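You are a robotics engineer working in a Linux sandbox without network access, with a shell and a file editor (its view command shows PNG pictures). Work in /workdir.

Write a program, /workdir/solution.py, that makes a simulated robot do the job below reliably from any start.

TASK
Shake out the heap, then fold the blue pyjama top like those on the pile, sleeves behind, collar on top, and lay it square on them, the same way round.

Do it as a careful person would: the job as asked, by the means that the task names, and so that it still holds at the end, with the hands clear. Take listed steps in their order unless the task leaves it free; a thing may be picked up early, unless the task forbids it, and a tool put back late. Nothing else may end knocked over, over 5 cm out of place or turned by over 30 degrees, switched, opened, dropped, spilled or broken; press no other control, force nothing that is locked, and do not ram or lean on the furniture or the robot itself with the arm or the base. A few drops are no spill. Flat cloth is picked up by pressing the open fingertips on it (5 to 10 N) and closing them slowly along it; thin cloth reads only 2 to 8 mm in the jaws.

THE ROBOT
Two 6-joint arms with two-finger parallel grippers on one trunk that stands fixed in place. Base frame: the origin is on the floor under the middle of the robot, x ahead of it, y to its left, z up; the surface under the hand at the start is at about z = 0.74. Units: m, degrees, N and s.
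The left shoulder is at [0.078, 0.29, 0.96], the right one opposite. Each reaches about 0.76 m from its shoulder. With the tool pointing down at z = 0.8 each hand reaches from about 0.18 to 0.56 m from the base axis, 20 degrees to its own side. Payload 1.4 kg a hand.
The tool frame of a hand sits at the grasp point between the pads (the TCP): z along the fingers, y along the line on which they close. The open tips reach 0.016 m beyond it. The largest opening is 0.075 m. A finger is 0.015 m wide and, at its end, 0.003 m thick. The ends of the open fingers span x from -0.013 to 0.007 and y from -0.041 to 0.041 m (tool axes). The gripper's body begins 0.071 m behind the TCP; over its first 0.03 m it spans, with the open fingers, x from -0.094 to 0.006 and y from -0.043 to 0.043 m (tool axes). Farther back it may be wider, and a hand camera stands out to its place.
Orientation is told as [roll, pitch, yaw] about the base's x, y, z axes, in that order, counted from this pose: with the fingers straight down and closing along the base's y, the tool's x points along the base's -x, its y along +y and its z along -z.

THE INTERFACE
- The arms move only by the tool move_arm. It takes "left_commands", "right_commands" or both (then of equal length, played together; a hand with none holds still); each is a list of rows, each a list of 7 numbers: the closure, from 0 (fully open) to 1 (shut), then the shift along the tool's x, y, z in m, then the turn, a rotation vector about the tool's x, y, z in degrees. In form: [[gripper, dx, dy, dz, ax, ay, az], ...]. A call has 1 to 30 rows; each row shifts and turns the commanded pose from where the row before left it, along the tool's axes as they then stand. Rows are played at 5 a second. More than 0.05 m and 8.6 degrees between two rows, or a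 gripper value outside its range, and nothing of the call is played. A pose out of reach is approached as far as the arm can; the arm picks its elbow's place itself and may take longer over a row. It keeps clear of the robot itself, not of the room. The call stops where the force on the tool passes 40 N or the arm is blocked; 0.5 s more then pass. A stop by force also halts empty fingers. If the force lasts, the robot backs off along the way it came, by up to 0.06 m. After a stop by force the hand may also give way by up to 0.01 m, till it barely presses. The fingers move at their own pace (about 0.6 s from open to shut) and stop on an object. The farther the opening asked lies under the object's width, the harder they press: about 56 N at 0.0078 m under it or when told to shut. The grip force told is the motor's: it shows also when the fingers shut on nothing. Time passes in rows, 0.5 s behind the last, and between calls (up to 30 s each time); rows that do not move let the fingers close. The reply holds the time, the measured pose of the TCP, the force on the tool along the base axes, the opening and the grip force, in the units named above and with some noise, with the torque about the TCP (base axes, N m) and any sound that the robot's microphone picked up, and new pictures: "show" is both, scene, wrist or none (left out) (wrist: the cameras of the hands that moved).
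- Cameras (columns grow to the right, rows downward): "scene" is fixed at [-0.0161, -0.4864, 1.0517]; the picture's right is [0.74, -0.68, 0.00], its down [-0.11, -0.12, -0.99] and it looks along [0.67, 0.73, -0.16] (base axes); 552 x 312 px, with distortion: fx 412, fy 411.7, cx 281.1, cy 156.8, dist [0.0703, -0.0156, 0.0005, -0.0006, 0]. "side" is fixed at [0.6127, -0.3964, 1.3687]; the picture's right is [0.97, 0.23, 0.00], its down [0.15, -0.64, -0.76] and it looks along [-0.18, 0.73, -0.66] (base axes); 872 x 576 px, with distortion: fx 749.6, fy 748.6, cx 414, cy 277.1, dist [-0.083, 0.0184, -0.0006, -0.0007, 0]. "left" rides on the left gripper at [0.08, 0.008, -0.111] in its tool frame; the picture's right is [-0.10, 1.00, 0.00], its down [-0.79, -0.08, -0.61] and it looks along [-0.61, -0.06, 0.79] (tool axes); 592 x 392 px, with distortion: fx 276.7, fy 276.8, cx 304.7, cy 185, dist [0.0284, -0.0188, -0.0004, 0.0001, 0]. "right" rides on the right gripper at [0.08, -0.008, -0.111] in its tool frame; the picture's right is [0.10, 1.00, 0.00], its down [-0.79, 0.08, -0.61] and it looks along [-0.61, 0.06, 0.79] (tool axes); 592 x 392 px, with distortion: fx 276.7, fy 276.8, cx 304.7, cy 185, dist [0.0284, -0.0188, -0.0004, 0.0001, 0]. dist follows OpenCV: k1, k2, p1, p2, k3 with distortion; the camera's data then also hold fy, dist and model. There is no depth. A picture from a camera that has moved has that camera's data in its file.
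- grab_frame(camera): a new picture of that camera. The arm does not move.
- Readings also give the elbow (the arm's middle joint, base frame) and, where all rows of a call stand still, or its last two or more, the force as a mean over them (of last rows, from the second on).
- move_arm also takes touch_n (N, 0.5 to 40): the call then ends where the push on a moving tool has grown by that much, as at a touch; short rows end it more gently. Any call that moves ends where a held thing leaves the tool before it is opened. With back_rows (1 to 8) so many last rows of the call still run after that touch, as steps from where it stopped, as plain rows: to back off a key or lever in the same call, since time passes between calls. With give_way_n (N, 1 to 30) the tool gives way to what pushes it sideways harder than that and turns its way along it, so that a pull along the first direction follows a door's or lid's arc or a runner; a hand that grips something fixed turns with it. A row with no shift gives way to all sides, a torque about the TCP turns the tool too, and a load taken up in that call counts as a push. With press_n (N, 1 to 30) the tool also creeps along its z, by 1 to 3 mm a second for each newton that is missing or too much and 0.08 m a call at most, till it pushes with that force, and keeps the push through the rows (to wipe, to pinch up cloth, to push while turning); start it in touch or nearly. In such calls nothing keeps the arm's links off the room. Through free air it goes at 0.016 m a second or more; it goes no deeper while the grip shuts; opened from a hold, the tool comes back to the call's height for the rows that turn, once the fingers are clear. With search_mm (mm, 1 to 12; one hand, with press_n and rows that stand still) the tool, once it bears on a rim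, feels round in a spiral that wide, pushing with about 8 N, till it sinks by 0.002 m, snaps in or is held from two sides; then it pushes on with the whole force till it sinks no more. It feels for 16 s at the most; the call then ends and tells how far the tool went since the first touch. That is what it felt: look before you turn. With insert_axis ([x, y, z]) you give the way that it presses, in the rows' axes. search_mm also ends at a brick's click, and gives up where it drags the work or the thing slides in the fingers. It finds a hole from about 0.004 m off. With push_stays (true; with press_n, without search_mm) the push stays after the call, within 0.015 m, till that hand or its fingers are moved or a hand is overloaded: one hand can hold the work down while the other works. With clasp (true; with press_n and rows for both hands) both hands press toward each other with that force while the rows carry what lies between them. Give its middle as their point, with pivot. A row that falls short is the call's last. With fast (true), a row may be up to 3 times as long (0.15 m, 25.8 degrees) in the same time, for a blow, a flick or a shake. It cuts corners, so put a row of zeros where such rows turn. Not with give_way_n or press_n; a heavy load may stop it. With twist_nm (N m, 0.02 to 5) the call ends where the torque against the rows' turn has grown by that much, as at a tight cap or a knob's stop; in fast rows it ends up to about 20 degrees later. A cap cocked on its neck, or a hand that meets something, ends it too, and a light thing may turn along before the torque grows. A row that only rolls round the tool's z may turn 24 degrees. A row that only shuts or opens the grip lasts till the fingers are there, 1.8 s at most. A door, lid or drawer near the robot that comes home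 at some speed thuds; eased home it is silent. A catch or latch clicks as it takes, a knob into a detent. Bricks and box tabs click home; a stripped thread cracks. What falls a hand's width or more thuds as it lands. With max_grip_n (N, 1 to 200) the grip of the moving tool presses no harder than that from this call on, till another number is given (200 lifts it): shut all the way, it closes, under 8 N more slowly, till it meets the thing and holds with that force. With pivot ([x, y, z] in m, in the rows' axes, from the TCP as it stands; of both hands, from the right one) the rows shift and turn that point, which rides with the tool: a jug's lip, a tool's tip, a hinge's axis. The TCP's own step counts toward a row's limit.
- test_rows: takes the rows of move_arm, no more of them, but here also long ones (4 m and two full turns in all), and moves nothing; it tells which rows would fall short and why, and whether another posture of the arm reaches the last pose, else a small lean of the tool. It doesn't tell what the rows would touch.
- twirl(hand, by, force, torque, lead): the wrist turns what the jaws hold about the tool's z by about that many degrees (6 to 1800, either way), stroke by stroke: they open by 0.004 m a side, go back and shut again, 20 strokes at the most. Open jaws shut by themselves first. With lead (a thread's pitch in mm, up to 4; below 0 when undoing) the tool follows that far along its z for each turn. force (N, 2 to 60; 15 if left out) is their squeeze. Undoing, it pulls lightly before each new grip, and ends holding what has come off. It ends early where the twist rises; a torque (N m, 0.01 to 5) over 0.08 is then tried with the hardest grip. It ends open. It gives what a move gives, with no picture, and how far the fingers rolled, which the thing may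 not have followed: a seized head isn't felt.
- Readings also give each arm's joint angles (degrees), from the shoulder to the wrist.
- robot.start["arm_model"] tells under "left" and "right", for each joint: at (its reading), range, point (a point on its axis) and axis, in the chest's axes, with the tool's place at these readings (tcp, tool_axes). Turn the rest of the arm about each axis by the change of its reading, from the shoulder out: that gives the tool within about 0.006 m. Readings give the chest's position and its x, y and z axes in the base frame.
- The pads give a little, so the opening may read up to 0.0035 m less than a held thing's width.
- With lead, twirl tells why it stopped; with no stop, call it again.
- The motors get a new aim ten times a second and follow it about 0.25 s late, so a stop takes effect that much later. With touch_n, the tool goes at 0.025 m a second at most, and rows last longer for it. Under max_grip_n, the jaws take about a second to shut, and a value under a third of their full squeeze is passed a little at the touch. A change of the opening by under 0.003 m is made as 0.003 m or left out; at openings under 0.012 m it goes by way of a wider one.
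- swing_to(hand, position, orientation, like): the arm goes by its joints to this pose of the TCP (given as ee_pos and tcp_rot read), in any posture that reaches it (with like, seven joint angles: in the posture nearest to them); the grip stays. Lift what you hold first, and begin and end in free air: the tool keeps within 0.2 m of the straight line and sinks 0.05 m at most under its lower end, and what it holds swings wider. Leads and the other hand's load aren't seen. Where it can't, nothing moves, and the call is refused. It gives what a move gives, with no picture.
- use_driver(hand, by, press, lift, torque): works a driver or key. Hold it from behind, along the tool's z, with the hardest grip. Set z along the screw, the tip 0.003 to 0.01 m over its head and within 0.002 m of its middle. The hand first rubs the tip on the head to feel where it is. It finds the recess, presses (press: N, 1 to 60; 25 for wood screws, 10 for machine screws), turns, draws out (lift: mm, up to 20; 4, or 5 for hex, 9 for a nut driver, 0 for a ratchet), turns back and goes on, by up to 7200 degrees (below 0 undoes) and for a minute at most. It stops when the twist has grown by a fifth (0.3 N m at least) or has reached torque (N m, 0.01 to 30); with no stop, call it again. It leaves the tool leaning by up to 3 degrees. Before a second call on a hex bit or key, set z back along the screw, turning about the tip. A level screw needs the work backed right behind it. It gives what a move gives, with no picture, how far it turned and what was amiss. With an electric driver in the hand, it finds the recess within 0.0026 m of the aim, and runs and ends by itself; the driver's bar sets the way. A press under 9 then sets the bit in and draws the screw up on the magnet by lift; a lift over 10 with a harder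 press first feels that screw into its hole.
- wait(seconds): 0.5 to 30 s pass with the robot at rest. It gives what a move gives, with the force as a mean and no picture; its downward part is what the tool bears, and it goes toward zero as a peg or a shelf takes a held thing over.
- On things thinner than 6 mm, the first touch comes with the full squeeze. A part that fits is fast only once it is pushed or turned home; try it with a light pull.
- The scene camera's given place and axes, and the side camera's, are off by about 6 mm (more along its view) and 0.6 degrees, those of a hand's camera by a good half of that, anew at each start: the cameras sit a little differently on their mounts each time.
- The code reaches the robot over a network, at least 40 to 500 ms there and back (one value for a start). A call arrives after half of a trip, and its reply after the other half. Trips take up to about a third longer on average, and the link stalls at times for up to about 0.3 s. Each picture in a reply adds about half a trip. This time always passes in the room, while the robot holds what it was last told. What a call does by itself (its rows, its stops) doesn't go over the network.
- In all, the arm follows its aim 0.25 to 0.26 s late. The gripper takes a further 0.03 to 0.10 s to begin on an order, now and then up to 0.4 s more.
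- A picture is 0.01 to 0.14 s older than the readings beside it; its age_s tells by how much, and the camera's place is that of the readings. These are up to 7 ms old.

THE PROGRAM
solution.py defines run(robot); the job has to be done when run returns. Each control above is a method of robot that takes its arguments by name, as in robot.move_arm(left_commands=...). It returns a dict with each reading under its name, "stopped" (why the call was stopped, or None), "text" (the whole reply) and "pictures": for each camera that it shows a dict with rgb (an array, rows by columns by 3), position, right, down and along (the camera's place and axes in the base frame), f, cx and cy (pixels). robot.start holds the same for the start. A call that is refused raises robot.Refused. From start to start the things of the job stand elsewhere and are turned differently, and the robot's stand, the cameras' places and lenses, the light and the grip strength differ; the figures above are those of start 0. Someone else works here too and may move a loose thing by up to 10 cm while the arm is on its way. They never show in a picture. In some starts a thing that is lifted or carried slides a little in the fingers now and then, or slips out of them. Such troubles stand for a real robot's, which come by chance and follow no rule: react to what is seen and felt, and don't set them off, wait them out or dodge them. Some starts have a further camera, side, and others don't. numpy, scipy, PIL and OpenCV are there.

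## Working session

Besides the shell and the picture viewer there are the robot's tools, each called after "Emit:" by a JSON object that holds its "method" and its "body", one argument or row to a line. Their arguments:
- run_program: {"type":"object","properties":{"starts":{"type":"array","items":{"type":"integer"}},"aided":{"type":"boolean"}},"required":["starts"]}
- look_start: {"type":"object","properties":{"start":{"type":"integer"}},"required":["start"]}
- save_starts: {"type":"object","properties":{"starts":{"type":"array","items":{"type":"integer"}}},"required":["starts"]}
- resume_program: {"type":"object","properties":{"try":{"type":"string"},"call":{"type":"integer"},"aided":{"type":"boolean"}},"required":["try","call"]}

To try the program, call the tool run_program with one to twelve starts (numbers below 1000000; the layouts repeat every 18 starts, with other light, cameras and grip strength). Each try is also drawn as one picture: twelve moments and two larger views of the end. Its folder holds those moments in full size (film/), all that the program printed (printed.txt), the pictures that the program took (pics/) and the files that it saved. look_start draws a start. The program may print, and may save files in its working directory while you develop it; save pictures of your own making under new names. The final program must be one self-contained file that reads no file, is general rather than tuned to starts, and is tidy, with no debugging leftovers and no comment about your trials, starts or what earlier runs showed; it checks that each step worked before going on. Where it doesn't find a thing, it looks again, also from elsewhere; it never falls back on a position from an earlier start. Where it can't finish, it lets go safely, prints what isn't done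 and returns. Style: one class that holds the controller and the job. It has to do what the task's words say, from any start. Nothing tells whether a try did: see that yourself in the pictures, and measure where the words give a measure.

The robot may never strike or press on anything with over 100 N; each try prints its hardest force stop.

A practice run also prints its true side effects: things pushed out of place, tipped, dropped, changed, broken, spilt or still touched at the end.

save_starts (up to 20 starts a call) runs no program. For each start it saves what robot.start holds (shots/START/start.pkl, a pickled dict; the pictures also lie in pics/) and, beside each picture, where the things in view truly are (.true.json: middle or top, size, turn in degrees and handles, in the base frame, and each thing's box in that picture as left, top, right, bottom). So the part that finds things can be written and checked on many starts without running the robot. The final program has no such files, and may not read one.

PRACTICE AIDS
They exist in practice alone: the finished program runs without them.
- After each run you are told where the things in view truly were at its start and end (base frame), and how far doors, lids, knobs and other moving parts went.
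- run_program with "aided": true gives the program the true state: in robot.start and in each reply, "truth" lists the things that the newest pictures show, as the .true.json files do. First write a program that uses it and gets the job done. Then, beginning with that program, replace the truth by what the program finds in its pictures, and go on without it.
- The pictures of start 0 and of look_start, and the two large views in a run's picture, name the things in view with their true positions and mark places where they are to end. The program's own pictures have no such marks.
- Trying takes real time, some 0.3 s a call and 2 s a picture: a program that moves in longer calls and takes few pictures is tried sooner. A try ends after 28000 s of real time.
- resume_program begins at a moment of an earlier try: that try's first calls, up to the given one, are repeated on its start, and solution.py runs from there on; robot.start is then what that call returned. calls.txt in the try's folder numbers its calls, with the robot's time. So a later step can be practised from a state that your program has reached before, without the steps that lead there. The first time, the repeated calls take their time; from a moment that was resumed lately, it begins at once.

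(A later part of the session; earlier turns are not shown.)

View /workdir/tmp/a.png

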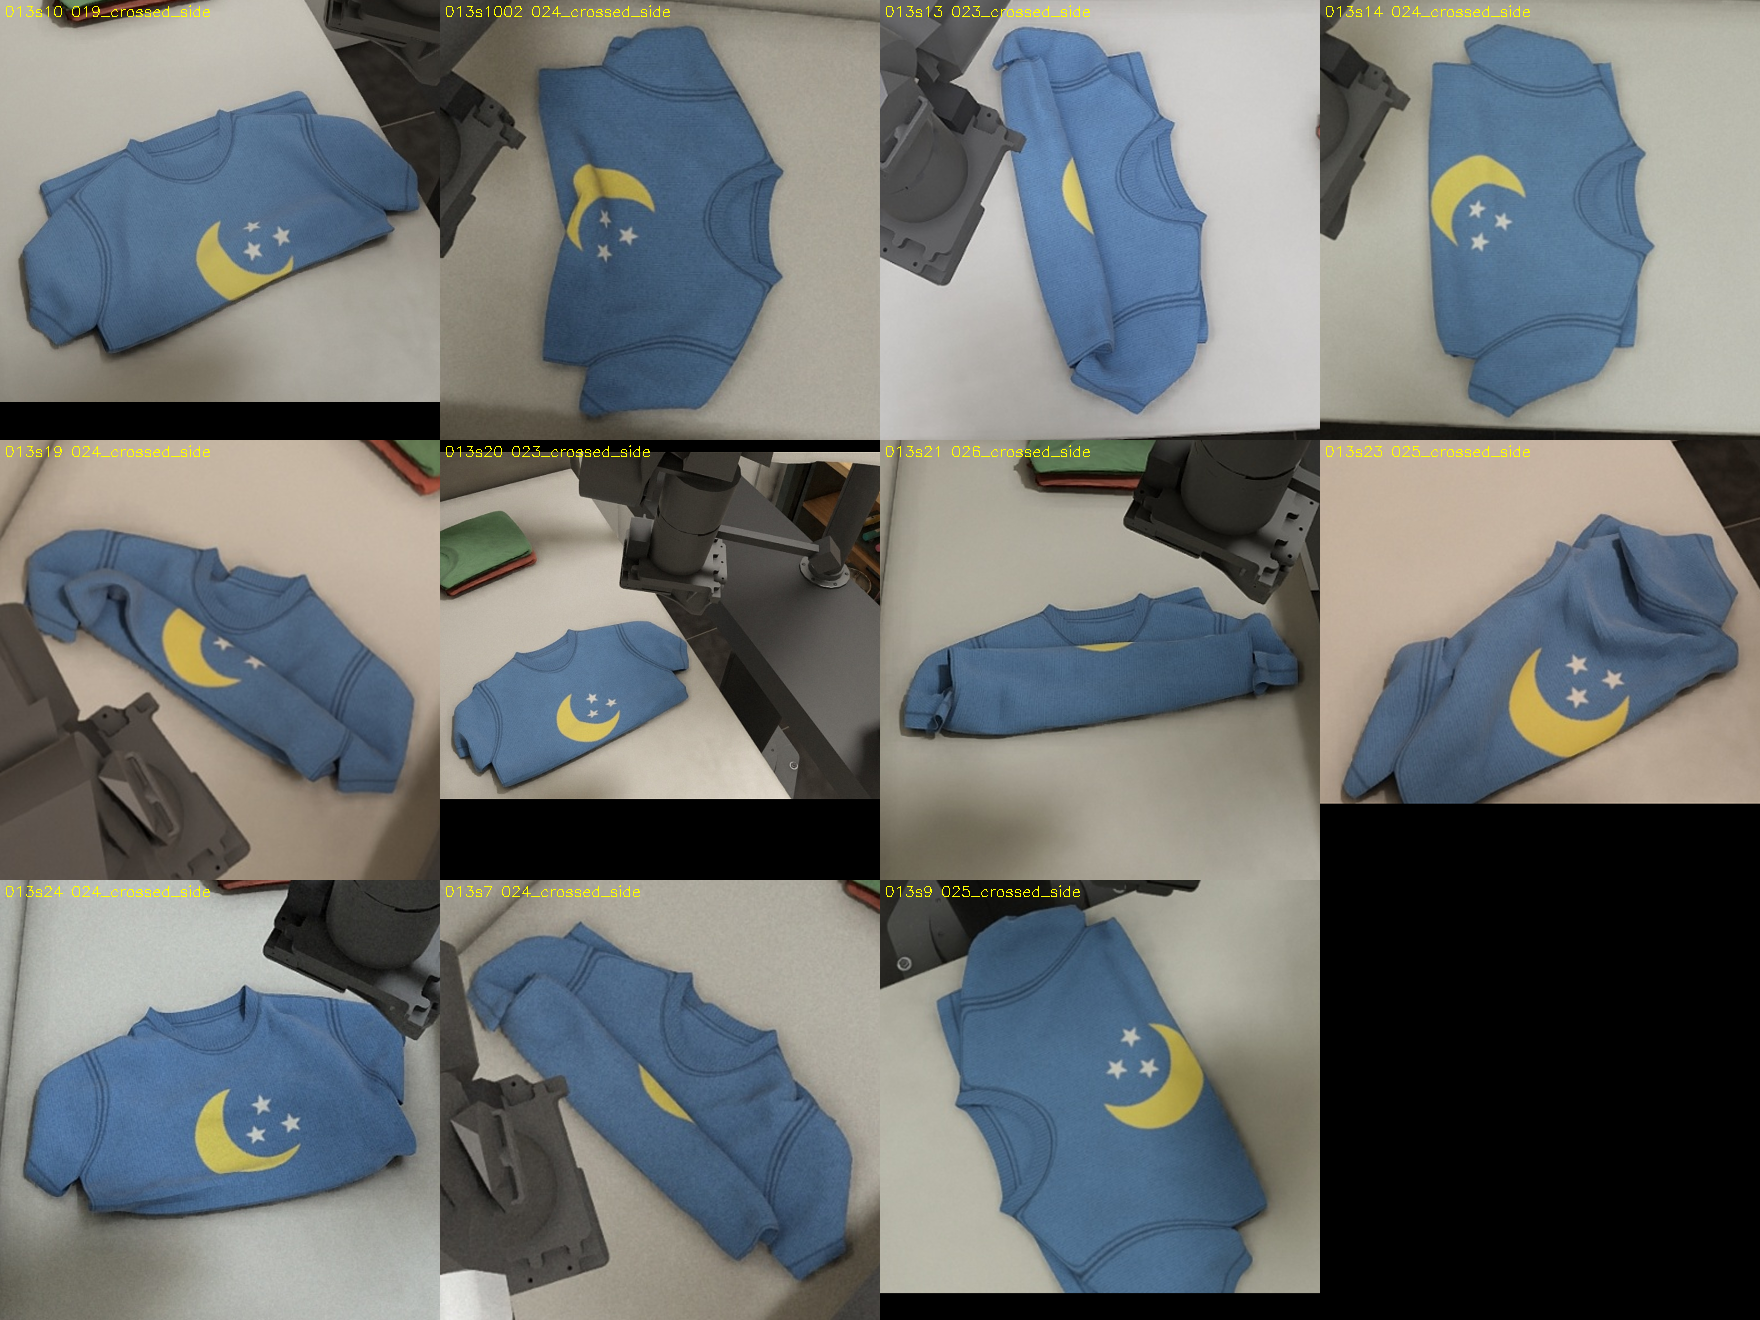

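View /workdir/tmp/b.png

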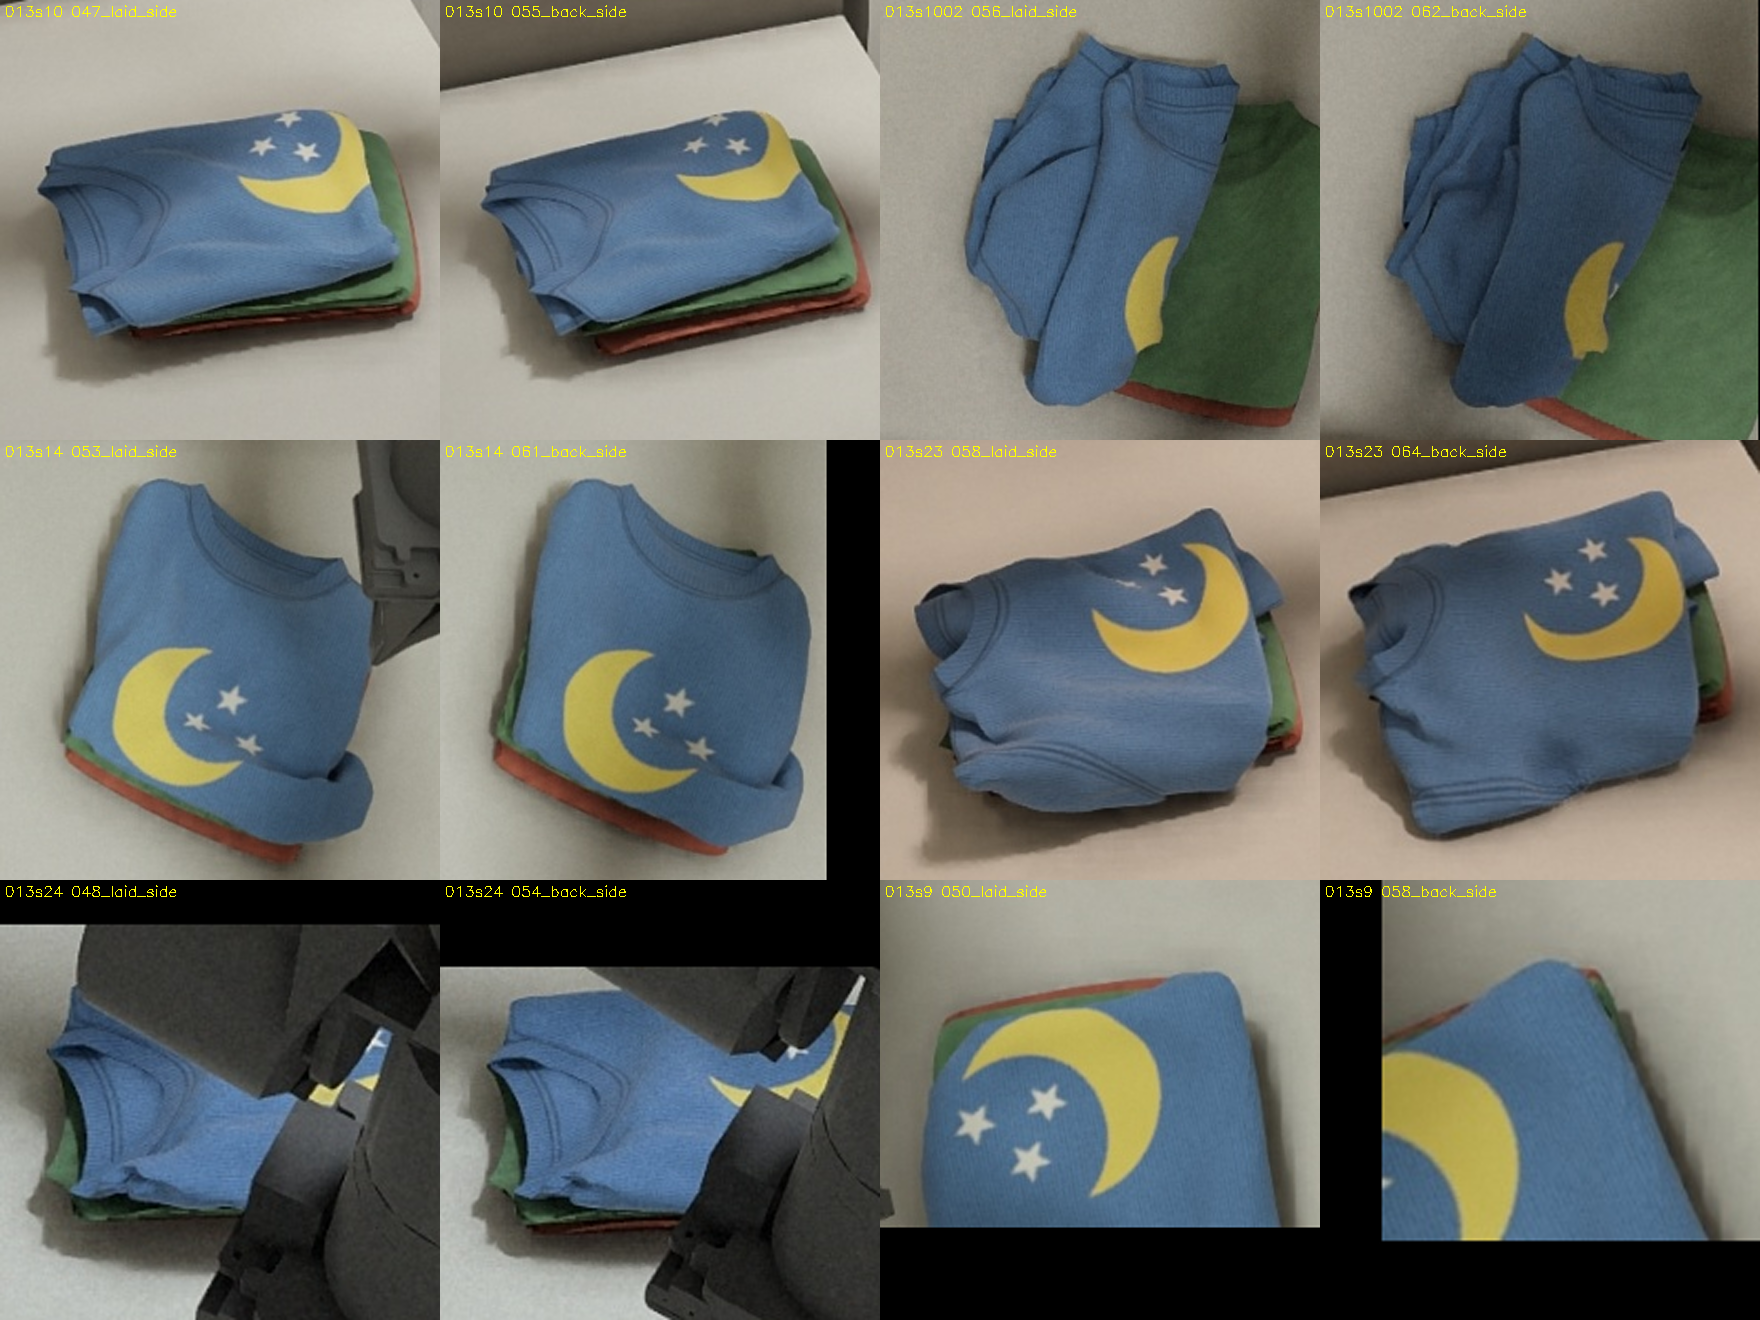

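```bash
cd /workdir; for d in runs/013_start*; do echo "== $d"; grep STOP $d/log.txt | sed -E 's/e\[[^]]*\] F[-0-9]* w[0-9.]*//g; s/hand out of reach, approached as far as the arm can//g; s/the commanded pose is now the measured one//; s/\(the readings are from after the stop\)//' | cut -c1-330; done
```

```text
== runs/013_start10
#26 98s pile_see n10 |l [ 0.331 -0.174  0.889] [-16.  28. -15.]  |r [ 0.46  -0.268  0.881] [-8. -7.  1.]  STOP stopped in row 11 (left hand): the arm was blocked (arm near the other arm);  []
#27 100s pile_see n5 |l [ 0.326 -0.202  0.868] [-15.  32. -13.]  |r [ 0.477 -0.262  0.87 ] [-10.  -7.   4.]  STOP stopped in row 6 (left hand): the arm was blocked (arm near the other arm);  []
#29 103s  n3 |l [ 0.333 -0.219  0.87 ] [-13.  38. -15.]  |r [ 0.485 -0.262  0.897] [-11.  -2.   0.]  STOP None [('left ', 'row 1 (row 1: the arm would meet the other arm; short by 0.024 m and 2.0 degrees)')]
#41 152s carry n12 |l [ 0.323 -0.313  0.853] [-11.  37. -42.]  |r [ 0.477 -0.302  0.847] [-12.  -9.  -8.]  STOP None [('left ', 'row 11 (row 11: the arm would meet the other arm; short by 0.005 m and 2.0 degrees)')]
#50 172s push_pil n13 |r [ 0.406 -0.257  0.751] [-13.  15. -36.]  STOP stopped in row 9 (right hand): the force on the tool passed its limit at 40 N ;  []
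#51 174s push_pil n7 |r [ 0.402 -0.28   0.75 ] [-14.  17. -31.]  STOP stopped in row 6 (right hand): the force on the tool passed its limit at 40 N ;  []
#52 176s push_pil n5 |r [ 0.401 -0.287  0.751] [-14.  18. -31.]  STOP stopped in row 4 (right hand): the force on the tool passed its limit at 40 N ;  []
== runs/013_start1002
#3 17s look_at_ n6 |l [0.314 0.111 1.023] [-24.   9.  -2.]  |r [ 0.302 -0.379  0.999] [-1. -1.  0.]  STOP None [('left ', 'row 6 (row 6: joint 4 at its end (1 is at the shoulder); short by 0.021 m and 4.0 degrees)')]
#4 18s look_at_ n2 |l [0.305 0.106 1.025] [-27.   9.  -2.]  |r [ 0.301 -0.38   1.   ] [ 1. -1. -1.]  STOP None [('left ', 'row 2 (row 2: joint 4 at its end (1 is at the shoulder); short by 0.009 m and 2.0 degrees)')]
#14 54s carry n25 |l [ 0.533 -0.071  1.007] [ 19.   6. -45.]  |r [ 0.285 -0.139  1.   ] [16.  2. -2.]  STOP None [('left ', "row 22 (row 22: the arm can't take that pose from this posture; short by 0.013 m and 3.0 degrees)")]
#15 56s carry n9 |l [ 0.529 -0.076  1.001] [ 19.   5. -44.]  |r [ 0.284 -0.139  1.   ] [13.  2. -1.]  STOP None [('left ', "row 2 (row 2: the arm can't take that pose from this posture; short by 0.006 m and 1.0 degrees)")]
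#16 59s carry n9 |l [ 0.538 -0.081  1.001] [ 16.   7. -47.]  |r [ 0.281 -0.14   1.   ] [11.  1. -1.]  STOP None [('left ', "row 3 (row 3: the arm can't take that pose from this posture; short by 0.007 m and 2.0 degrees)")]
#17 61s carry n19 |l [ 0.54  -0.086  0.992] [ 14.   8. -48.]  |r [ 0.277 -0.136  0.987] [ 9. -0. -6.]  STOP None [('left ', "row 2 (row 2: the arm can't take that pose from this posture; short by 0.011 m and 1.0 degrees)")]
#18 63s carry n19 |l [ 0.544 -0.091  0.993] [ 12.  10. -49.]  |r [ 0.277 -0.138  0.979] [  8.   0. -10.]  STOP None [('left ', 'row 2 (row 2: the arm is stretched; short by 0.008 m and 1.0 degrees)')]
#19 65s carry n19 |l [ 0.55  -0.102  0.971] [  8.  13. -50.]  |r [ 0.276 -0.139  0.961] [  6.   1. -17.]  STOP None [('left ', 'row 5 (row 5: the arm is stretched; short by 0.011 m and 1.0 degrees)')]
#39 134s carry n18 |l [0.415 0.05  1.121] [-85.  25.  22.]  |r [ 0.42  -0.112  1.133] [-86. -13.  25.]  STOP None [('left ', 'row 18 (row 18: joint 4 at its end (1 is at the shoulder); short by 0.014 m and 2.0 degrees)')]
#40 136s carry n4 |l [0.414 0.052 1.125] [-84.  25.  22.]  |r [ 0.429 -0.113  1.138] [-84. -14.  25.]  STOP None [('left ', 'row 2 (row 2: joint 4 at its end (1 is at the shoulder); short by 0.007 m and 1.0 degrees)')]
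#41 138s carry n4 |l [0.413 0.052 1.127] [-84.  26.  22.]  |r [ 0.425 -0.11   1.137] [-83. -13.  24.]  STOP None [('left ', 'row 2 (row 2: joint 4 at its end (1 is at the shoulder); short by 0.005 m and 1.0 degrees)')]
#42 140s carry n31 |l [0.409 0.047 1.128] [-82.  28.  20.]  |r [ 0.427 -0.117  1.138] [-80. -11.  25.]  STOP None [('left ', 'row 2 (row 2: joint 4 at its end (1 is at the shoulder); short by 0.008 m and 3.0 degrees)')]
#43 143s carry n28 |l [0.404 0.043 1.126] [-80.  29.  19.]  |r [ 0.428 -0.119  1.139] [-77. -11.  26.]  STOP None [('left ', 'row 2 (row 2: joint 4 at its end (1 is at the shoulder); short by 0.006 m and 3.0 degrees)')]
#44 146s carry n28 |l [0.397 0.032 1.126] [-76.  32.  15.]  |r [ 0.428 -0.124  1.139] [-73.  -9.  27.]  STOP None [('left ', 'row 2 (row 2: joint 4 at its end (1 is at the shoulder); short by 0.006 m and 2.0 degrees)')]
#45 148s carry n32 |l [0.393 0.025 1.123] [-74.  33.  13.]  |r [ 0.429 -0.13   1.137] [-69.  -8.  27.]  STOP None [('left ', 'row 2 (row 2: joint 4 at its end (1 is at the shoulder); short by 0.007 m and 3.0 degrees)')]
#46 150s carry n31 |l [0.39  0.021 1.124] [-72.  34.  11.]  |r [ 0.428 -0.134  1.135] [-66.  -7.  28.]  STOP None [('left ', 'row 1 (row 1: joint 4 at its end (1 is at the shoulder); short by 0.006 m and 3.0 degrees)')]
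#47 152s carry n28 |l [0.386 0.017 1.121] [-70.  35.   9.]  |r [ 0.431 -0.136  1.136] [-65.  -7.  28.]  STOP None [('left ', 'row 1 (row 1: joint 4 at its end (1 is at the shoulder); short by 0.005 m and 2.0 degrees)')]
#48 154s carry n32 |l [0.382 0.004 1.117] [-68.  35.   7.]  |r [ 0.431 -0.154  1.126] [-62.  -6.  28.]  STOP None [('left ', 'row 2 (row 2: joint 4 at its end (1 is at the shoulder); short by 0.015 m and 3.0 degrees)')]
#49 157s carry n31 |l [ 0.369 -0.022  1.104] [-65.  35.   3.]  |r [ 0.43  -0.173  1.115] [-57.  -5.  27.]  STOP None [('left ', 'row 3 (row 3: joint 4 at its end (1 is at the shoulder); short by 0.014 m and 3.0 degrees)')]
#50 160s carry n29 |l [ 0.365 -0.034  1.097] [-63.  35.   1.]  |r [ 0.428 -0.184  1.107] [-55.  -5.  26.]  STOP None [('left ', 'row 2 (row 2: joint 4 at its end (1 is at the shoulder); short by 0.014 m and 3.0 degrees)')]
== runs/013_start13
#14 64s carry n21 |l [ 0.587 -0.05   0.899] [  8.  -4. -76.]  |r [ 0.303 -0.069  0.892] [  5.   1. -23.]  STOP stopped in row 16 (left hand): the arm was blocked;  []
#15 68s carry n14 |l [ 0.582 -0.004  0.857] [  6.   8. -43.]  |r [ 0.298 -0.04   0.866] [  6.   5. -27.]  STOP None [('right ', 'row 11 (row 11: the arm would meet the other arm; short by 0.011 m and 1.0 degrees)')]
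#16 69s carry n6 |l [0.581 0.007 0.846] [  7.   6. -42.]  |r [ 0.302 -0.031  0.859] [  6.   5. -26.]  STOP None [('right ', 'row 2 (row 2: the arm would meet the other arm; short by 0.004 m and 1.0 degrees)')]
#17 71s carry n11 |l [0.581 0.016 0.837] [  7.   6. -42.]  |r [ 0.301 -0.029  0.858] [  6.   5. -26.]  STOP None [('right ', 'row 1 (row 1: the arm would meet the other arm; short by 0.014 m and 2.0 degrees)')]
#18 73s carry n11 |l [0.58  0.027 0.824] [  6.   4. -42.]  |r [ 0.301 -0.019  0.846] [  6.   3. -24.]  STOP None [('right ', 'row 2 (row 2: the arm would meet the other arm; short by 0.013 m and 2.0 degrees)')]
#19 75s carry n10 |l [0.583 0.033 0.825] [  5.   5. -43.]  |r [ 0.298 -0.012  0.84 ] [  6.   2. -23.]  STOP None [('right ', 'row 2 (row 2: the arm would meet the other arm; short by 0.012 m and 2.0 degrees)')]
#30 104s pile_see n15 |l [ 0.332 -0.132  0.884] [  1.  15. -35.]  |r [ 0.476 -0.187  0.888] [ 4. -3.  2.]  STOP None [('right ', 'row 12 (row 12: joint 4 at its end (1 is at the shoulder); short by 0.012 m and 1.0 degrees)')]
== runs/013_start14
#13 53s carry n21 |l [ 0.596 -0.11   0.978] [ 11.  16. -58.]  |r [ 0.288 -0.138  0.982] [  7.   3. -11.]  STOP None [('left ', 'row 3 (row 3: the arm is stretched; short by 0.005 m and 4.0 degrees)')]
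#14 55s carry n21 |l [ 0.596 -0.11   0.978] [  6.  14. -65.]  |r [ 0.29  -0.138  0.971] [  6.   3. -15.]  STOP None [('left ', 'row 4 (row 4: the arm is stretched; short by 0.004 m and 3.0 degrees)')]
#15 60s carry n21 |l [ 0.585 -0.004  0.85 ] [  7.   4. -50.]  |r [ 0.284 -0.043  0.862] [  5.  -0. -25.]  STOP None [('right ', 'row 18 (row 18: the arm would meet the other arm; short by 0.015 m and 0.0 degrees)')]
#16 62s carry n12 |l [0.588 0.001 0.852] [  5.   6. -50.]  |r [ 0.282 -0.033  0.853] [  5.  -1. -25.]  STOP None [('left ', 'row 1 (row 1: the arm would meet the other arm; short by 0.006 m and 1.0 degrees)')]
#17 64s carry n12 |l [0.583 0.04  0.811] [  6.   4. -45.]  |r [0.279 0.002 0.821] [  5.  -4. -21.]  STOP None [('right ', 'row 5 (row 5: the arm would meet the other arm; short by 0.008 m and 1.0 degrees)')]
#18 66s carry n8 |l [0.577 0.067 0.786] [  6.   2. -43.]  |r [0.277 0.029 0.795] [  4.  -7. -16.]  STOP None [('right ', 'row 4 (row 4: the arm would meet the other arm; short by 0.013 m and 2.0 degrees)')]
#20 69s release n7 |l [0.577 0.067 0.785] [  5.   3. -43.]  |r [0.277 0.037 0.799] [  4.  -7. -15.]  STOP None [('left ', 'row 1 (row 1: the arm is stretched; short by 0.014 m and 1.0 degrees)'), ('right ', 'row 1 (row 1: the arm would meet the other arm; short by 0.005 m and 1.0 degrees)')]
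#21 71s release n11 |l [0.573 0.104 0.824] [  7.   2. -42.]  |r [0.275 0.061 0.835] [  5.  -5. -11.]  STOP None [('right ', 'row 5 (row 5: the arm would meet the other arm; short by 0.006 m and 1.0 degrees)')]
#22 72s release n7 |l [0.575 0.102 0.835] [  6.   3. -42.]  |r [0.275 0.06  0.836] [  5.  -5. -11.]  STOP None [('right ', 'row 1 (row 1: the arm would meet the other arm; short by 0.008 m and 1.0 degrees)')]
#31 95s pile_see n11 |l [ 0.419 -0.198  0.877] [-24.  18. -38.]  |r [ 0.561 -0.273  0.86 ] [-19.   5.   9.]  STOP None [('left ', 'row 11 (row 11: the arm is stretched; short by 0.011 m and 1.0 degrees)')]
#42 132s carry n23 |l [ 0.423 -0.228  1.09 ] [-25.  59. -23.]  |r [ 0.562 -0.285  1.078] [-27.  23.  25.]  STOP None [('left ', 'row 16 (row 16: the arm is stretched; short by 0.019 m and 3.0 degrees)')]
#43 135s carry n15 |l [ 0.39  -0.286  1.031] [-23.  39. -47.]  |r [ 0.534 -0.347  1.032] [-23.  22.   8.]  STOP None [('left ', 'row 12 (row 12: the arm is stretched; short by 0.01 m and 0.0 degrees)')]
#45 139s carry n6 |l [ 0.366 -0.337  0.998] [-24.  37. -55.]  |r [ 0.51  -0.393  0.994] [-23.  16.  -1.]  STOP None [('left ', 'row 1 (row 1: the arm is stretched; short by 0.011 m and 2.0 degrees)')]
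#46 141s carry n6 |l [ 0.363 -0.341  0.993] [-24.  37. -55.]  |r [ 0.507 -0.399  0.988] [-23.  15.  -2.]  STOP None [('left ', 'row 1 (row 1: the arm is stretched; short by 0.004 m and 0.0 degrees)')]
#47 143s carry n6 |l [ 0.358 -0.357  0.975] [-23.  34. -60.]  |r [ 0.498 -0.414  0.972] [-23.  13.  -6.]  STOP None [('left ', 'row 4 (row 4: the arm is stretched; short by 0.01 m and 2.0 degrees)')]
#56 166s push_pil n17 |r [ 0.48  -0.292  0.753] [-24.  32. -35.]  STOP stopped in row 12 (right hand): the force on the tool passed its limit at 40 N ;  []
#57 167s push_pil n8 |r [ 0.477 -0.308  0.751] [-25.  32. -33.]  STOP stopped in row 5 (right hand): the force on the tool passed its limit at 40 N ;  []
#58 169s push_pil n7 |r [ 0.475 -0.324  0.751] [-25.  33. -33.]  STOP stopped in row 5 (right hand): the force on the tool passed its limit at 40 N ;  []
== runs/013_start17
#3 17s look_at_ n9 |l [0.312 0.122 1.026] [-27.   9.   0.]  |r [ 0.325 -0.328  1.015] [-0. -1. -3.]  STOP None [('right ', 'row 8 (row 8: joint 4 at its end (1 is at the shoulder); short by 0.03 m and 1.0 degrees)')]
== runs/013_start19
#13 65s carry n34 |l [ 0.528 -0.074  0.919] [ -5.   8. -52.]  |r [ 0.29  -0.056  0.883] [  5.   1. -23.]  STOP stopped in row 30 (left hand): the arm was blocked (forearm on something outside);  []
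#14 68s carry n13 |l [ 0.523 -0.062  0.906] [ -1.   4. -48.]  |r [ 0.291 -0.057  0.884] [  5.   1. -23.]  STOP stopped in row 7 (left hand): the arm was blocked;  []
#15 71s carry n12 |l [ 0.521 -0.054  0.901] [  1.   2. -45.]  |r [ 0.291 -0.052  0.879] [  5.   2. -24.]  STOP stopped in row 8 (left hand): the arm was blocked;  []
#16 74s carry n15 |l [ 0.518 -0.051  0.897] [ -3.   4. -45.]  |r [ 0.289 -0.036  0.86 ] [  6.   2. -22.]  STOP stopped in row 5 (left hand): the arm was blocked (forearm on the other arm);  [('left ', 'row 5 (row 5: the arm would meet the other arm; short by 0.013 m and 1.0 degrees)'), ('right ', 'row 5 (row 5: the arm would mee
#17 76s carry n15 |l [ 0.518 -0.05   0.895] [ -5.   5. -45.]  |r [ 0.288 -0.028  0.854] [  5.   3. -19.]  STOP stopped in row 5 (left hand): the arm was blocked (forearm on something outside);  []
#18 79s carry n15 |l [ 0.516 -0.048  0.894] [ -6.   6. -45.]  |r [ 0.293 -0.021  0.842] [  5.   3. -19.]  STOP stopped in row 6 (left hand): the arm was blocked (forearm on something outside);  []
#20 83s release n8 |l [ 0.511 -0.044  0.9  ] [ -8.   6. -48.]  |r [ 0.286 -0.011  0.865] [  5.   3. -15.]  STOP stopped in row 4 (left hand): the arm was blocked (forearm on something outside);  []
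#21 85s release n7 |l [ 0.507 -0.032  0.908] [ -6.   3. -47.]  |r [0.29  0.001 0.868] [  5.   4. -14.]  STOP stopped in row 4 (left hand): the arm was blocked;  [('right ', 'row 4 (row 4: the arm would meet the other arm; short by 0.01 m and 1.0 degrees)')]
#22 87s release n6 |l [ 0.518 -0.019  0.954] [ -7.  10. -45.]  |r [0.291 0.011 0.894] [  5.   6. -13.]  STOP None [('right ', 'row 3 (row 3: the arm would meet the other arm; short by 0.009 m and 1.0 degrees)')]
#31 110s pile_see n10 |l [ 0.311 -0.234  0.866] [-16.  33. -17.]  |r [ 0.47  -0.284  0.862] [-13.  -7.  -5.]  STOP None [('left ', 'row 10 (row 10: the arm would meet the other arm; short by 0.004 m and 0.0 degrees)')]
#38 136s pinch n3 STRAIN 31@((2), (25)) |l [0.541 0.035 0.799] [-88.  22.   1.]  |r [ 0.535 -0.111  0.789] [-89. -14.  -1.]  STOP None [('left ', "row 1 (row 1: the arm can't take that pose from this posture; short by 0.009 m and 0.0 degrees)")]
#39 136s pinch n2 STRAIN 28@((1), (25)) |l [0.537 0.026 0.781] [-88.  22.   1.]  |r [ 0.531 -0.108  0.768] [-90. -14.  -1.]  STOP None [('left ', "row 1 (row 1: the arm can't take that pose from this posture; short by 0.01 m and 1.0 degrees)")]
#41 147s pinch n5 STRAIN 16@((0), (24)) |l [0.537 0.014 0.751] [-88.  22.   1.]  T0.02 lean1.2 |r [ 0.529 -0.093  0.749] [-90. -17.  -1.]  T0.16 lean-1.2 STOP None [('left ', "row 6 (row 6: the arm can't take that pose from this posture; short by 0.0 m and 0.0 degrees)")]
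== runs/013_start20
#14 70s carry n20 |l [0.57  0.019 0.838] [  7.   1. -47.]  |r [ 0.291 -0.014  0.845] [  5.   1. -24.]  STOP None [('right ', 'row 19 (row 19: the arm would meet the other arm; short by 0.013 m and 0.0 degrees)')]
#15 71s carry n4 |l [0.572 0.027 0.834] [  6.   2. -47.]  |r [ 0.29  -0.009  0.84 ] [  5.   1. -24.]  STOP None [('right ', 'row 2 (row 2: the arm would meet the other arm; short by 0.006 m and 0.0 degrees)')]
#16 73s carry n4 |l [0.57  0.028 0.831] [  6.   1. -47.]  |r [ 0.29  -0.008  0.839] [  5.   1. -24.]  STOP None [('right ', 'row 1 (row 1: the arm would meet the other arm; short by 0.004 m and 0.0 degrees)')]
#17 75s carry n9 |l [0.568 0.035 0.822] [  6.   1. -46.]  |r [ 0.29  -0.007  0.838] [  5.   1. -24.]  STOP None [('right ', 'row 1 (row 1: the arm would meet the other arm; short by 0.013 m and 1.0 degrees)')]
#18 77s carry n9 |l [0.57  0.046 0.812] [  5.   1. -44.]  |r [0.288 0.003 0.827] [  5.   0. -22.]  STOP None [('right ', 'row 2 (row 2: the arm would meet the other arm; short by 0.01 m and 1.0 degrees)')]
#19 79s carry n8 |l [0.568 0.054 0.805] [  5.   2. -42.]  |r [0.287 0.011 0.818] [  5.  -0. -21.]  STOP None [('right ', 'row 2 (row 2: the arm would meet the other arm; short by 0.013 m and 2.0 degrees)')]
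#26 113s push_pil n60 STRAIN 87@((59), (10)) |r [ 0.531 -0.466  0.766] [-128.   13.   -6.]  STOP stopped in row 14 (right hand): the force on the tool passed its limit at 42 N ;  []
#27 118s push_pil n35 STRAIN 87@((34), (10)) |r [ 0.532 -0.467  0.765] [-128.   14.   -5.]  STOP stopped in row 20 (right hand): the force on the tool passed its limit at 45 N ;  []
#28 123s push_pil n38 STRAIN 87@((37), (10)) |r [ 0.533 -0.468  0.765] [-129.   14.   -5.]  STOP stopped in row 22 (right hand): the force on the tool passed its limit at 45 N ;  []
#29 126s push_pil n25 STRAIN 38@((15), (10)) |r [ 0.544 -0.489  0.766] [-115.   20.   -1.]  STOP stopped in row 9 (right hand): the force on the tool passed its limit at 43 N ;  []
#30 130s push_pil n28 STRAIN 38@((18), (10)) |r [ 0.553 -0.502  0.767] [-114.   24.    2.]  STOP stopped in row 13 (right hand): the force on the tool passed its limit at 45 N ;  []
#31 134s push_pil n29 STRAIN 38@((19), (10)) |r [ 0.559 -0.503  0.767] [-115.   24.    4.]  STOP stopped in row 14 (right hand): the force on the tool passed its limit at 43 N ;  []
#32 138s look_at_ n46 STRAIN 241@((45), (22)) |l [0.3   0.098 1.025] [-29.   9.  -5.]  |r [ 0.563 -0.545  0.815] [-85.  35.  -3.]  STOP None [('right ', "row 11 (row 11: the arm can't take that pose from this posture; short by 0.007 m and 3.0 degrees)")]
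#33 140s look_at_ n39 STRAIN 241@((38), (22)) |l [0.301 0.1   1.029] [-30.  10.  -5.]  |r [ 0.567 -0.569  0.843] [-77.  46. -11.]  STOP None [('right ', "row 6 (row 6: the arm can't take that pose from this posture; short by 0.003 m and 2.0 degrees)")]
#34 142s look_at_ n38 STRAIN 241@((37), (22)) |l [0.3   0.099 1.029] [-30.  10.  -5.]  |r [ 0.589 -0.602  0.849] [-80.  50.  -4.]  STOP None [('right ', "row 4 (row 4: the arm can't take that pose from this posture; short by 0.004 m and 2.0 degrees)")]
#36 159s look_at_ n40 STRAIN 323@((39), (22)) |l [0.3   0.101 1.03 ] [-30.  10.  -0.]  |r [ 0.624 -0.674  0.998] [ -4.  21. -89.]  STOP stopped in row 9 (right hand): the force on the tool passed its limit at 41 N ;  []
#37 163s look_at_ n42 STRAIN 323@((41), (22)) |l [0.3  0.1  1.03] [-30.  10.  -0.]  |r [ 0.622 -0.675  0.997] [101. -83. -90.]  STOP stopped in row 11 (right hand): the force on the tool passed its limit at 40 N ;  []
#38 174s look_at_ n81 STRAIN 323@((80), (22)) |l [0.3  0.1  1.03] [-30.  10.  -0.]  |r [ 0.623 -0.675  0.997] [-13.  31. -90.]  STOP stopped in row 13 (right hand): the force on the tool passed its limit at 40 N ;  []
== runs/013_start21
#12 52s carry n24 |l [ 0.525 -0.051  1.007] [ 25.   8. -36.]  |r [ 0.29  -0.132  1.003] [ 22.   8. -14.]  STOP None [('left ', "row 19 (row 19: the arm can't take that pose from this posture; short by 0.013 m and 3.0 degrees)")]
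#13 53s carry n9 |l [ 0.533 -0.065  1.006] [ 20.   5. -44.]  |r [ 0.287 -0.135  1.002] [ 17.   6. -10.]  STOP None [('left ', "row 3 (row 3: the arm can't take that pose from this posture; short by 0.004 m and 2.0 degrees)")]
#14 55s carry n9 |l [ 0.526 -0.065  0.994] [ 21.   2. -43.]  |r [ 0.284 -0.135  1.002] [16.  5. -8.]  STOP None [('left ', "row 2 (row 2: the arm can't take that pose from this posture; short by 0.005 m and 2.0 degrees)")]
#15 57s carry n18 |l [ 0.548 -0.095  0.982] [  9.   9. -52.]  |r [ 0.273 -0.135  0.964] [  8.   1. -16.]  STOP None [('left ', 'row 4 (row 4: the arm is stretched; short by 0.015 m and 2.0 degrees)')]
#16 58s carry n19 |l [ 0.544 -0.095  0.966] [ 12.   5. -52.]  |r [ 0.273 -0.135  0.96 ] [  7.   1. -17.]  STOP None [('left ', 'row 2 (row 2: the arm is stretched; short by 0.007 m and 1.0 degrees)')]
#17 60s carry n19 |l [ 0.551 -0.1    0.976] [  7.  11. -55.]  |r [ 0.274 -0.136  0.958] [  7.   1. -18.]  STOP None [('left ', 'row 2 (row 2: the arm is stretched; short by 0.005 m and 1.0 degrees)')]
#18 63s carry n21 |l [ 0.536 -0.004  0.865] [  7.   3. -42.]  |r [ 0.268 -0.033  0.853] [  6.   1. -22.]  STOP stopped in row 12 (left hand): the arm was blocked;  []
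#19 65s carry n12 |l [0.546 0.003 0.856] [  0.  10. -43.]  |r [ 0.26  -0.004  0.829] [  7.   1. -21.]  STOP stopped in row 6 (left hand): the arm was blocked (forearm on something outside);  []
#20 67s carry n11 |l [0.539 0.005 0.852] [  2.   8. -42.]  |r [ 0.26  -0.006  0.83 ] [  7.   1. -21.]  STOP stopped in row 3 (left hand): the arm was blocked;  []
#22 71s release n7 |l [0.542 0.032 0.933] [  0.  10. -43.]  |r [0.257 0.023 0.897] [  7.   5. -14.]  STOP None [('left ', 'row 6 (row 6: the arm would meet the other arm; short by 0.012 m and 0.0 degrees)'), ('right ', 'row 6 (row 6: the arm would meet the other arm; short by 0.017 m and 2.0 degrees)')]
#23 72s release n3 |l [0.537 0.034 0.941] [  1.   9. -42.]  |r [0.257 0.023 0.899] [  7.   5. -13.]  STOP None [('right ', 'row 1 (row 1: the arm would meet the other arm; short by 0.015 m and 1.0 degrees)')]
#24 73s release n3 |l [0.537 0.034 0.941] [  1.   9. -42.]  |r [0.258 0.024 0.9  ] [  7.   5. -13.]  STOP None [('left ', 'row 1 (row 1: the arm would meet the other arm; short by 0.007 m and 0.0 degrees)'), ('right ', 'row 1 (row 1: the arm would meet the other arm; short by 0.01 m and 1.0 degrees)')]
== runs/013_start23
#13 58s carry n26 |l [ 0.482 -0.009  1.007] [ 46.  -8. -24.]  |r [ 0.348 -0.144  1.007] [ 46.  15. -20.]  STOP None [('left ', 'row 15 (row 15: joint 4 at its end (1 is at the shoulder); short by 0.011 m and 4.0 degrees)')]
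#14 61s carry n14 |l [ 0.484 -0.015  1.006] [ 45.  -7. -25.]  |r [ 0.346 -0.144  1.008] [ 43.  17. -20.]  STOP None [('left ', 'row 1 (row 1: joint 4 at its end (1 is at the shoulder); short by 0.004 m and 1.0 degrees)')]
#15 64s carry n14 |l [ 0.491 -0.02   1.014] [ 44.  -6. -28.]  |r [ 0.346 -0.144  1.008] [ 42.  18. -20.]  STOP None [('left ', 'row 1 (row 1: joint 4 at its end (1 is at the shoulder); short by 0.005 m and 1.0 degrees)')]
#16 67s carry n24 |l [ 0.487 -0.021  1.003] [ 42.  -6. -27.]  |r [ 0.343 -0.14   1.003] [ 38.  18. -22.]  STOP None [('left ', "row 1 (row 1: the arm can't take that pose from this posture; short by 0.007 m and 2.0 degrees)")]
#17 69s carry n24 |l [ 0.493 -0.026  1.003] [ 41.  -5. -29.]  |r [ 0.34  -0.14   0.998] [ 35.  17. -23.]  STOP None [('left ', "row 1 (row 1: the arm can't take that pose from this posture; short by 0.007 m and 2.0 degrees)")]
#18 72s carry n22 |l [ 0.489 -0.026  0.995] [ 40.  -5. -27.]  |r [ 0.337 -0.141  0.996] [ 33.  17. -24.]  STOP None [('left ', "row 1 (row 1: the arm can't take that pose from this posture; short by 0.008 m and 2.0 degrees)")]
#21 84s release n7 |l [0.537 0.128 0.86 ] [  3.   2. -39.]  |r [0.287 0.109 0.845] [ 4.  3. -6.]  STOP None [('left ', 'row 7 (row 7: the arm would meet the other arm; short by 0.01 m and 0.0 degrees)'), ('right ', 'row 7 (row 7: the arm would meet the other arm; short by 0.019 m and 2.0 degrees)')]
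#22 85s release n2 |l [0.529 0.131 0.866] [  3.   1. -39.]  |r [0.287 0.109 0.845] [ 4.  3. -6.]  STOP None [('right ', 'row 1 (row 1: the arm would meet the other arm; short by 0.012 m and 1.0 degrees)')]
#23 87s release n2 |l [0.524 0.134 0.872] [  4.   1. -38.]  |r [0.283 0.111 0.862] [ 4.  4. -4.]  STOP None [('right ', 'row 2 (row 2: the arm would meet the other arm; short by 0.009 m and 1.0 degrees)')]
#32 114s pile_see n10 |l [ 0.343 -0.2    0.869] [ -9.  36. -18.]  |r [ 0.496 -0.252  0.871] [-6. -3. -0.]  STOP None [('left ', 'row 10 (row 10: the arm would meet the other arm; short by 0.025 m and 4.0 degrees)'), ('right ', 'row 10 (row 10: the arm would meet the other arm; short by 0.012 m and 1.0 degrees)')]
#43 154s carry n28 |l [0.515 0.124 0.751] [-63.  16.   2.]  |r [0.553 0.04  0.763] [-81. -49.   2.]  STOP stopped in row 6 (right hand): the force on the tool passed its limit at 40 N ;  []
#45 165s carry n29 |l [0.384 0.032 1.14 ] [-40.  36.   3.]  |r [ 0.454 -0.039  1.147] [-40. -18.  46.]  STOP None [('left ', 'row 9 (row 9: joint 4 at its end (1 is at the shoulder); short by 0.008 m and 2.0 degrees)')]
#46 169s carry n27 |l [0.384 0.021 1.139] [-38.  37.   1.]  |r [ 0.461 -0.046  1.145] [-36. -13.  48.]  STOP None [('left ', 'row 3 (row 3: joint 4 at its end (1 is at the shoulder); short by 0.007 m and 1.0 degrees)')]
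#47 173s carry n22 |l [0.385 0.018 1.14 ] [-37.  37.  -1.]  |r [ 0.464 -0.048  1.149] [-34.  -4.  46.]  STOP None [('left ', 'row 2 (row 2: joint 4 at its end (1 is at the shoulder); short by 0.004 m and 2.0 degrees)')]
#48 182s carry n28 |l [ 0.354 -0.314  0.998] [ -6.  22. -53.]  |r [ 0.463 -0.352  1.001] [-8.  8. -2.]  STOP None [('left ', 'row 28 (row 28: the arm is stretched; short by 0.01 m and 1.0 degrees)')]
#51 192s carry n12 |l [ 0.413 -0.331  0.92 ] [-10.  35. -54.]  |r [ 0.543 -0.362  0.918] [-7.  8. -0.]  STOP stopped in row 6 (right hand): the force on the tool passed its limit at 40 N ;  []
#53 199s carry n11 |l [ 0.344 -0.267  0.837] [ -8.  29. -27.]  |r [ 0.467 -0.296  0.841] [ -8. -14.  11.]  STOP None [('right ', 'row 1 (row 1: the arm would meet the other arm; short by 0.005 m and 4.0 degrees)')]
== runs/013_start24
#13 64s carry n19 |l [ 0.54  -0.112  0.976] [  9.   6. -53.]  |r [ 0.292 -0.135  0.967] [  5.   6. -16.]  STOP None [('left ', 'row 4 (row 4: the arm is stretched; short by 0.007 m and 1.0 degrees)')]
#14 66s carry n19 |l [ 0.537 -0.111  0.964] [  9.   4. -53.]  |r [ 0.291 -0.138  0.962] [  5.   5. -17.]  STOP None [('left ', 'row 3 (row 3: the arm is stretched; short by 0.004 m and 1.0 degrees)')]
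#15 72s carry n18 |l [0.529 0.009 0.843] [  3.   5. -28.]  |r [ 0.281 -0.     0.828] [  5.   4. -13.]  STOP stopped in row 18 (left hand): the arm was blocked;  []
#16 76s carry n10 |l [0.508 0.064 0.792] [  7.  -4. -31.]  |r [0.275 0.043 0.785] [  6.   4. -14.]  STOP stopped in row 8 (left hand): the arm was blocked;  []
#17 78s carry n5 |l [0.506 0.067 0.792] [  6.  -4. -31.]  |r [0.276 0.056 0.775] [  6.   3. -12.]  STOP stopped in row 4 (left hand): the arm was blocked (forearm on something outside);  []
#18 81s carry n5 |l [0.505 0.07  0.787] [  7.  -4. -31.]  |r [0.276 0.056 0.773] [  6.   3. -12.]  STOP stopped in row 3 (left hand): the arm was blocked (forearm on something outside);  []
#20 86s release n7 |l [0.506 0.099 0.854] [  6.  -4. -37.]  |r [0.273 0.087 0.835] [  6.   5. -10.]  STOP None [('right ', 'row 5 (row 5: the arm would meet the other arm; short by 0.005 m and 0.0 degrees)')]
#21 88s release n3 |l [0.504 0.1   0.867] [  7.  -4. -37.]  |r [0.273 0.087 0.84 ] [  6.   5. -10.]  STOP None [('right ', 'row 1 (row 1: the arm would meet the other arm; short by 0.012 m and 1.0 degrees)')]
#22 89s release n3 |l [0.503 0.1   0.87 ] [  7.  -4. -37.]  |r [0.272 0.086 0.844] [  6.   5. -10.]  STOP None [('left ', 'row 1 (row 1: the arm would meet the other arm; short by 0.007 m and 0.0 degrees)'), ('right ', 'row 1 (row 1: the arm would meet the other arm; short by 0.01 m and 1.0 degrees)')]
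== runs/013_start7
#3 16s look_at_ n6 |l [0.299 0.096 1.029] [-28.   8.  -1.]  |r [ 0.318 -0.334  0.994] [ 0. -1. -1.]  STOP None [('right ', 'row 6 (row 6: joint 4 at its end (1 is at the shoulder); short by 0.041 m and 1.0 degrees)')]
#14 58s carry n21 |l [ 0.535 -0.052  0.898] [  2.   5. -41.]  |r [ 0.289 -0.053  0.872] [  5.   2. -23.]  STOP stopped in row 18 (left hand): the arm was blocked (forearm on something outside);  []
#15 60s carry n9 |l [ 0.523 -0.036  0.884] [  3.   3. -38.]  |r [ 0.285 -0.037  0.863] [  6.   1. -22.]  STOP stopped in row 8 (left hand): the arm was blocked (forearm on something outside);  []
#16 62s carry n7 |l [ 0.523 -0.035  0.882] [  0.   4. -39.]  |r [ 0.287 -0.03   0.855] [  5.  -1. -20.]  STOP stopped in row 6 (left hand): the arm was blocked (forearm on something outside);  []
#17 65s carry n14 |l [ 0.525 -0.036  0.882] [ -1.   6. -41.]  |r [ 0.285 -0.024  0.845] [  5.   1. -17.]  STOP stopped in row 4 (left hand): the arm was blocked;  []
#18 66s carry n14 |l [ 0.523 -0.034  0.878] [ -1.   5. -41.]  |r [ 0.285 -0.024  0.844] [  5.   1. -17.]  STOP stopped in row 3 (left hand): the arm was blocked;  []
#19 68s carry n14 |l [ 0.518 -0.016  0.858] [  1.   3. -40.]  |r [ 0.284 -0.013  0.835] [  6.   3. -16.]  STOP stopped in row 5 (left hand): the arm was blocked;  []
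#22 76s look_at_ n10 |l [0.3   0.095 1.03 ] [-28.   9. -10.]  |r [ 0.267 -0.375  0.998] [-0. -3. -6.]  STOP None [('right ', 'row 10 (row 10: joint 4 at its end (1 is at the shoulder); short by 0.02 m and 0.0 degrees)')]
== runs/013_start9
#16 67s carry n21 |l [ 0.607 -0.112  0.989] [  8.  28. -51.]  |r [ 0.292 -0.137  0.979] [  7.   5. -11.]  STOP None [('left ', 'row 3 (row 3: the arm is stretched; short by 0.005 m and 1.0 degrees)')]
#17 72s carry n21 |l [0.597 0.012 0.842] [  6.  11. -41.]  |r [ 0.284 -0.029  0.848] [  5.  -1. -25.]  STOP None [('right ', 'row 19 (row 19: the arm would meet the other arm; short by 0.007 m and 0.0 degrees)')]
#18 73s carry n4 |l [0.597 0.012 0.842] [  6.  11. -41.]  |r [ 0.284 -0.027  0.847] [  5.  -1. -25.]  STOP None [('left ', 'row 1 (row 1: the arm is stretched; short by 0.007 m and 2.0 degrees)'), ('right ', 'row 1 (row 1: the arm would meet the other arm; short by 0.008 m and 0.0 degrees)')]
#19 75s carry n10 |l [0.595 0.017 0.834] [  6.  10. -41.]  |r [ 0.284 -0.019  0.839] [  5.  -2. -24.]  STOP stopped in row 3 (left hand): the arm was blocked (arm near the other arm);  []
#20 77s carry n10 |l [0.594 0.025 0.833] [  7.   9. -41.]  |r [ 0.285 -0.016  0.839] [  5.  -1. -24.]  STOP None [('right ', 'row 1 (row 1: the arm would meet the other arm; short by 0.004 m and 1.0 degrees)')]
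#42 151s carry n23 |l [ 0.411 -0.224  1.048] [-16.  48. -26.]  |r [ 0.555 -0.276  1.039] [-18.  22.  15.]  STOP None [('left ', 'row 19 (row 19: the arm is stretched; short by 0.018 m and 3.0 degrees)')]
#53 182s push_pil n15 |r [ 0.482 -0.245  0.752] [-18.  36. -35.]  STOP stopped in row 11 (right hand): the force on the tool passed its limit at 40 N ;  []
#54 184s push_pil n7 |r [ 0.472 -0.284  0.751] [-17.  38. -33.]  STOP stopped in row 7 (right hand): the force on the tool passed its limit at 40 N ;  []
```

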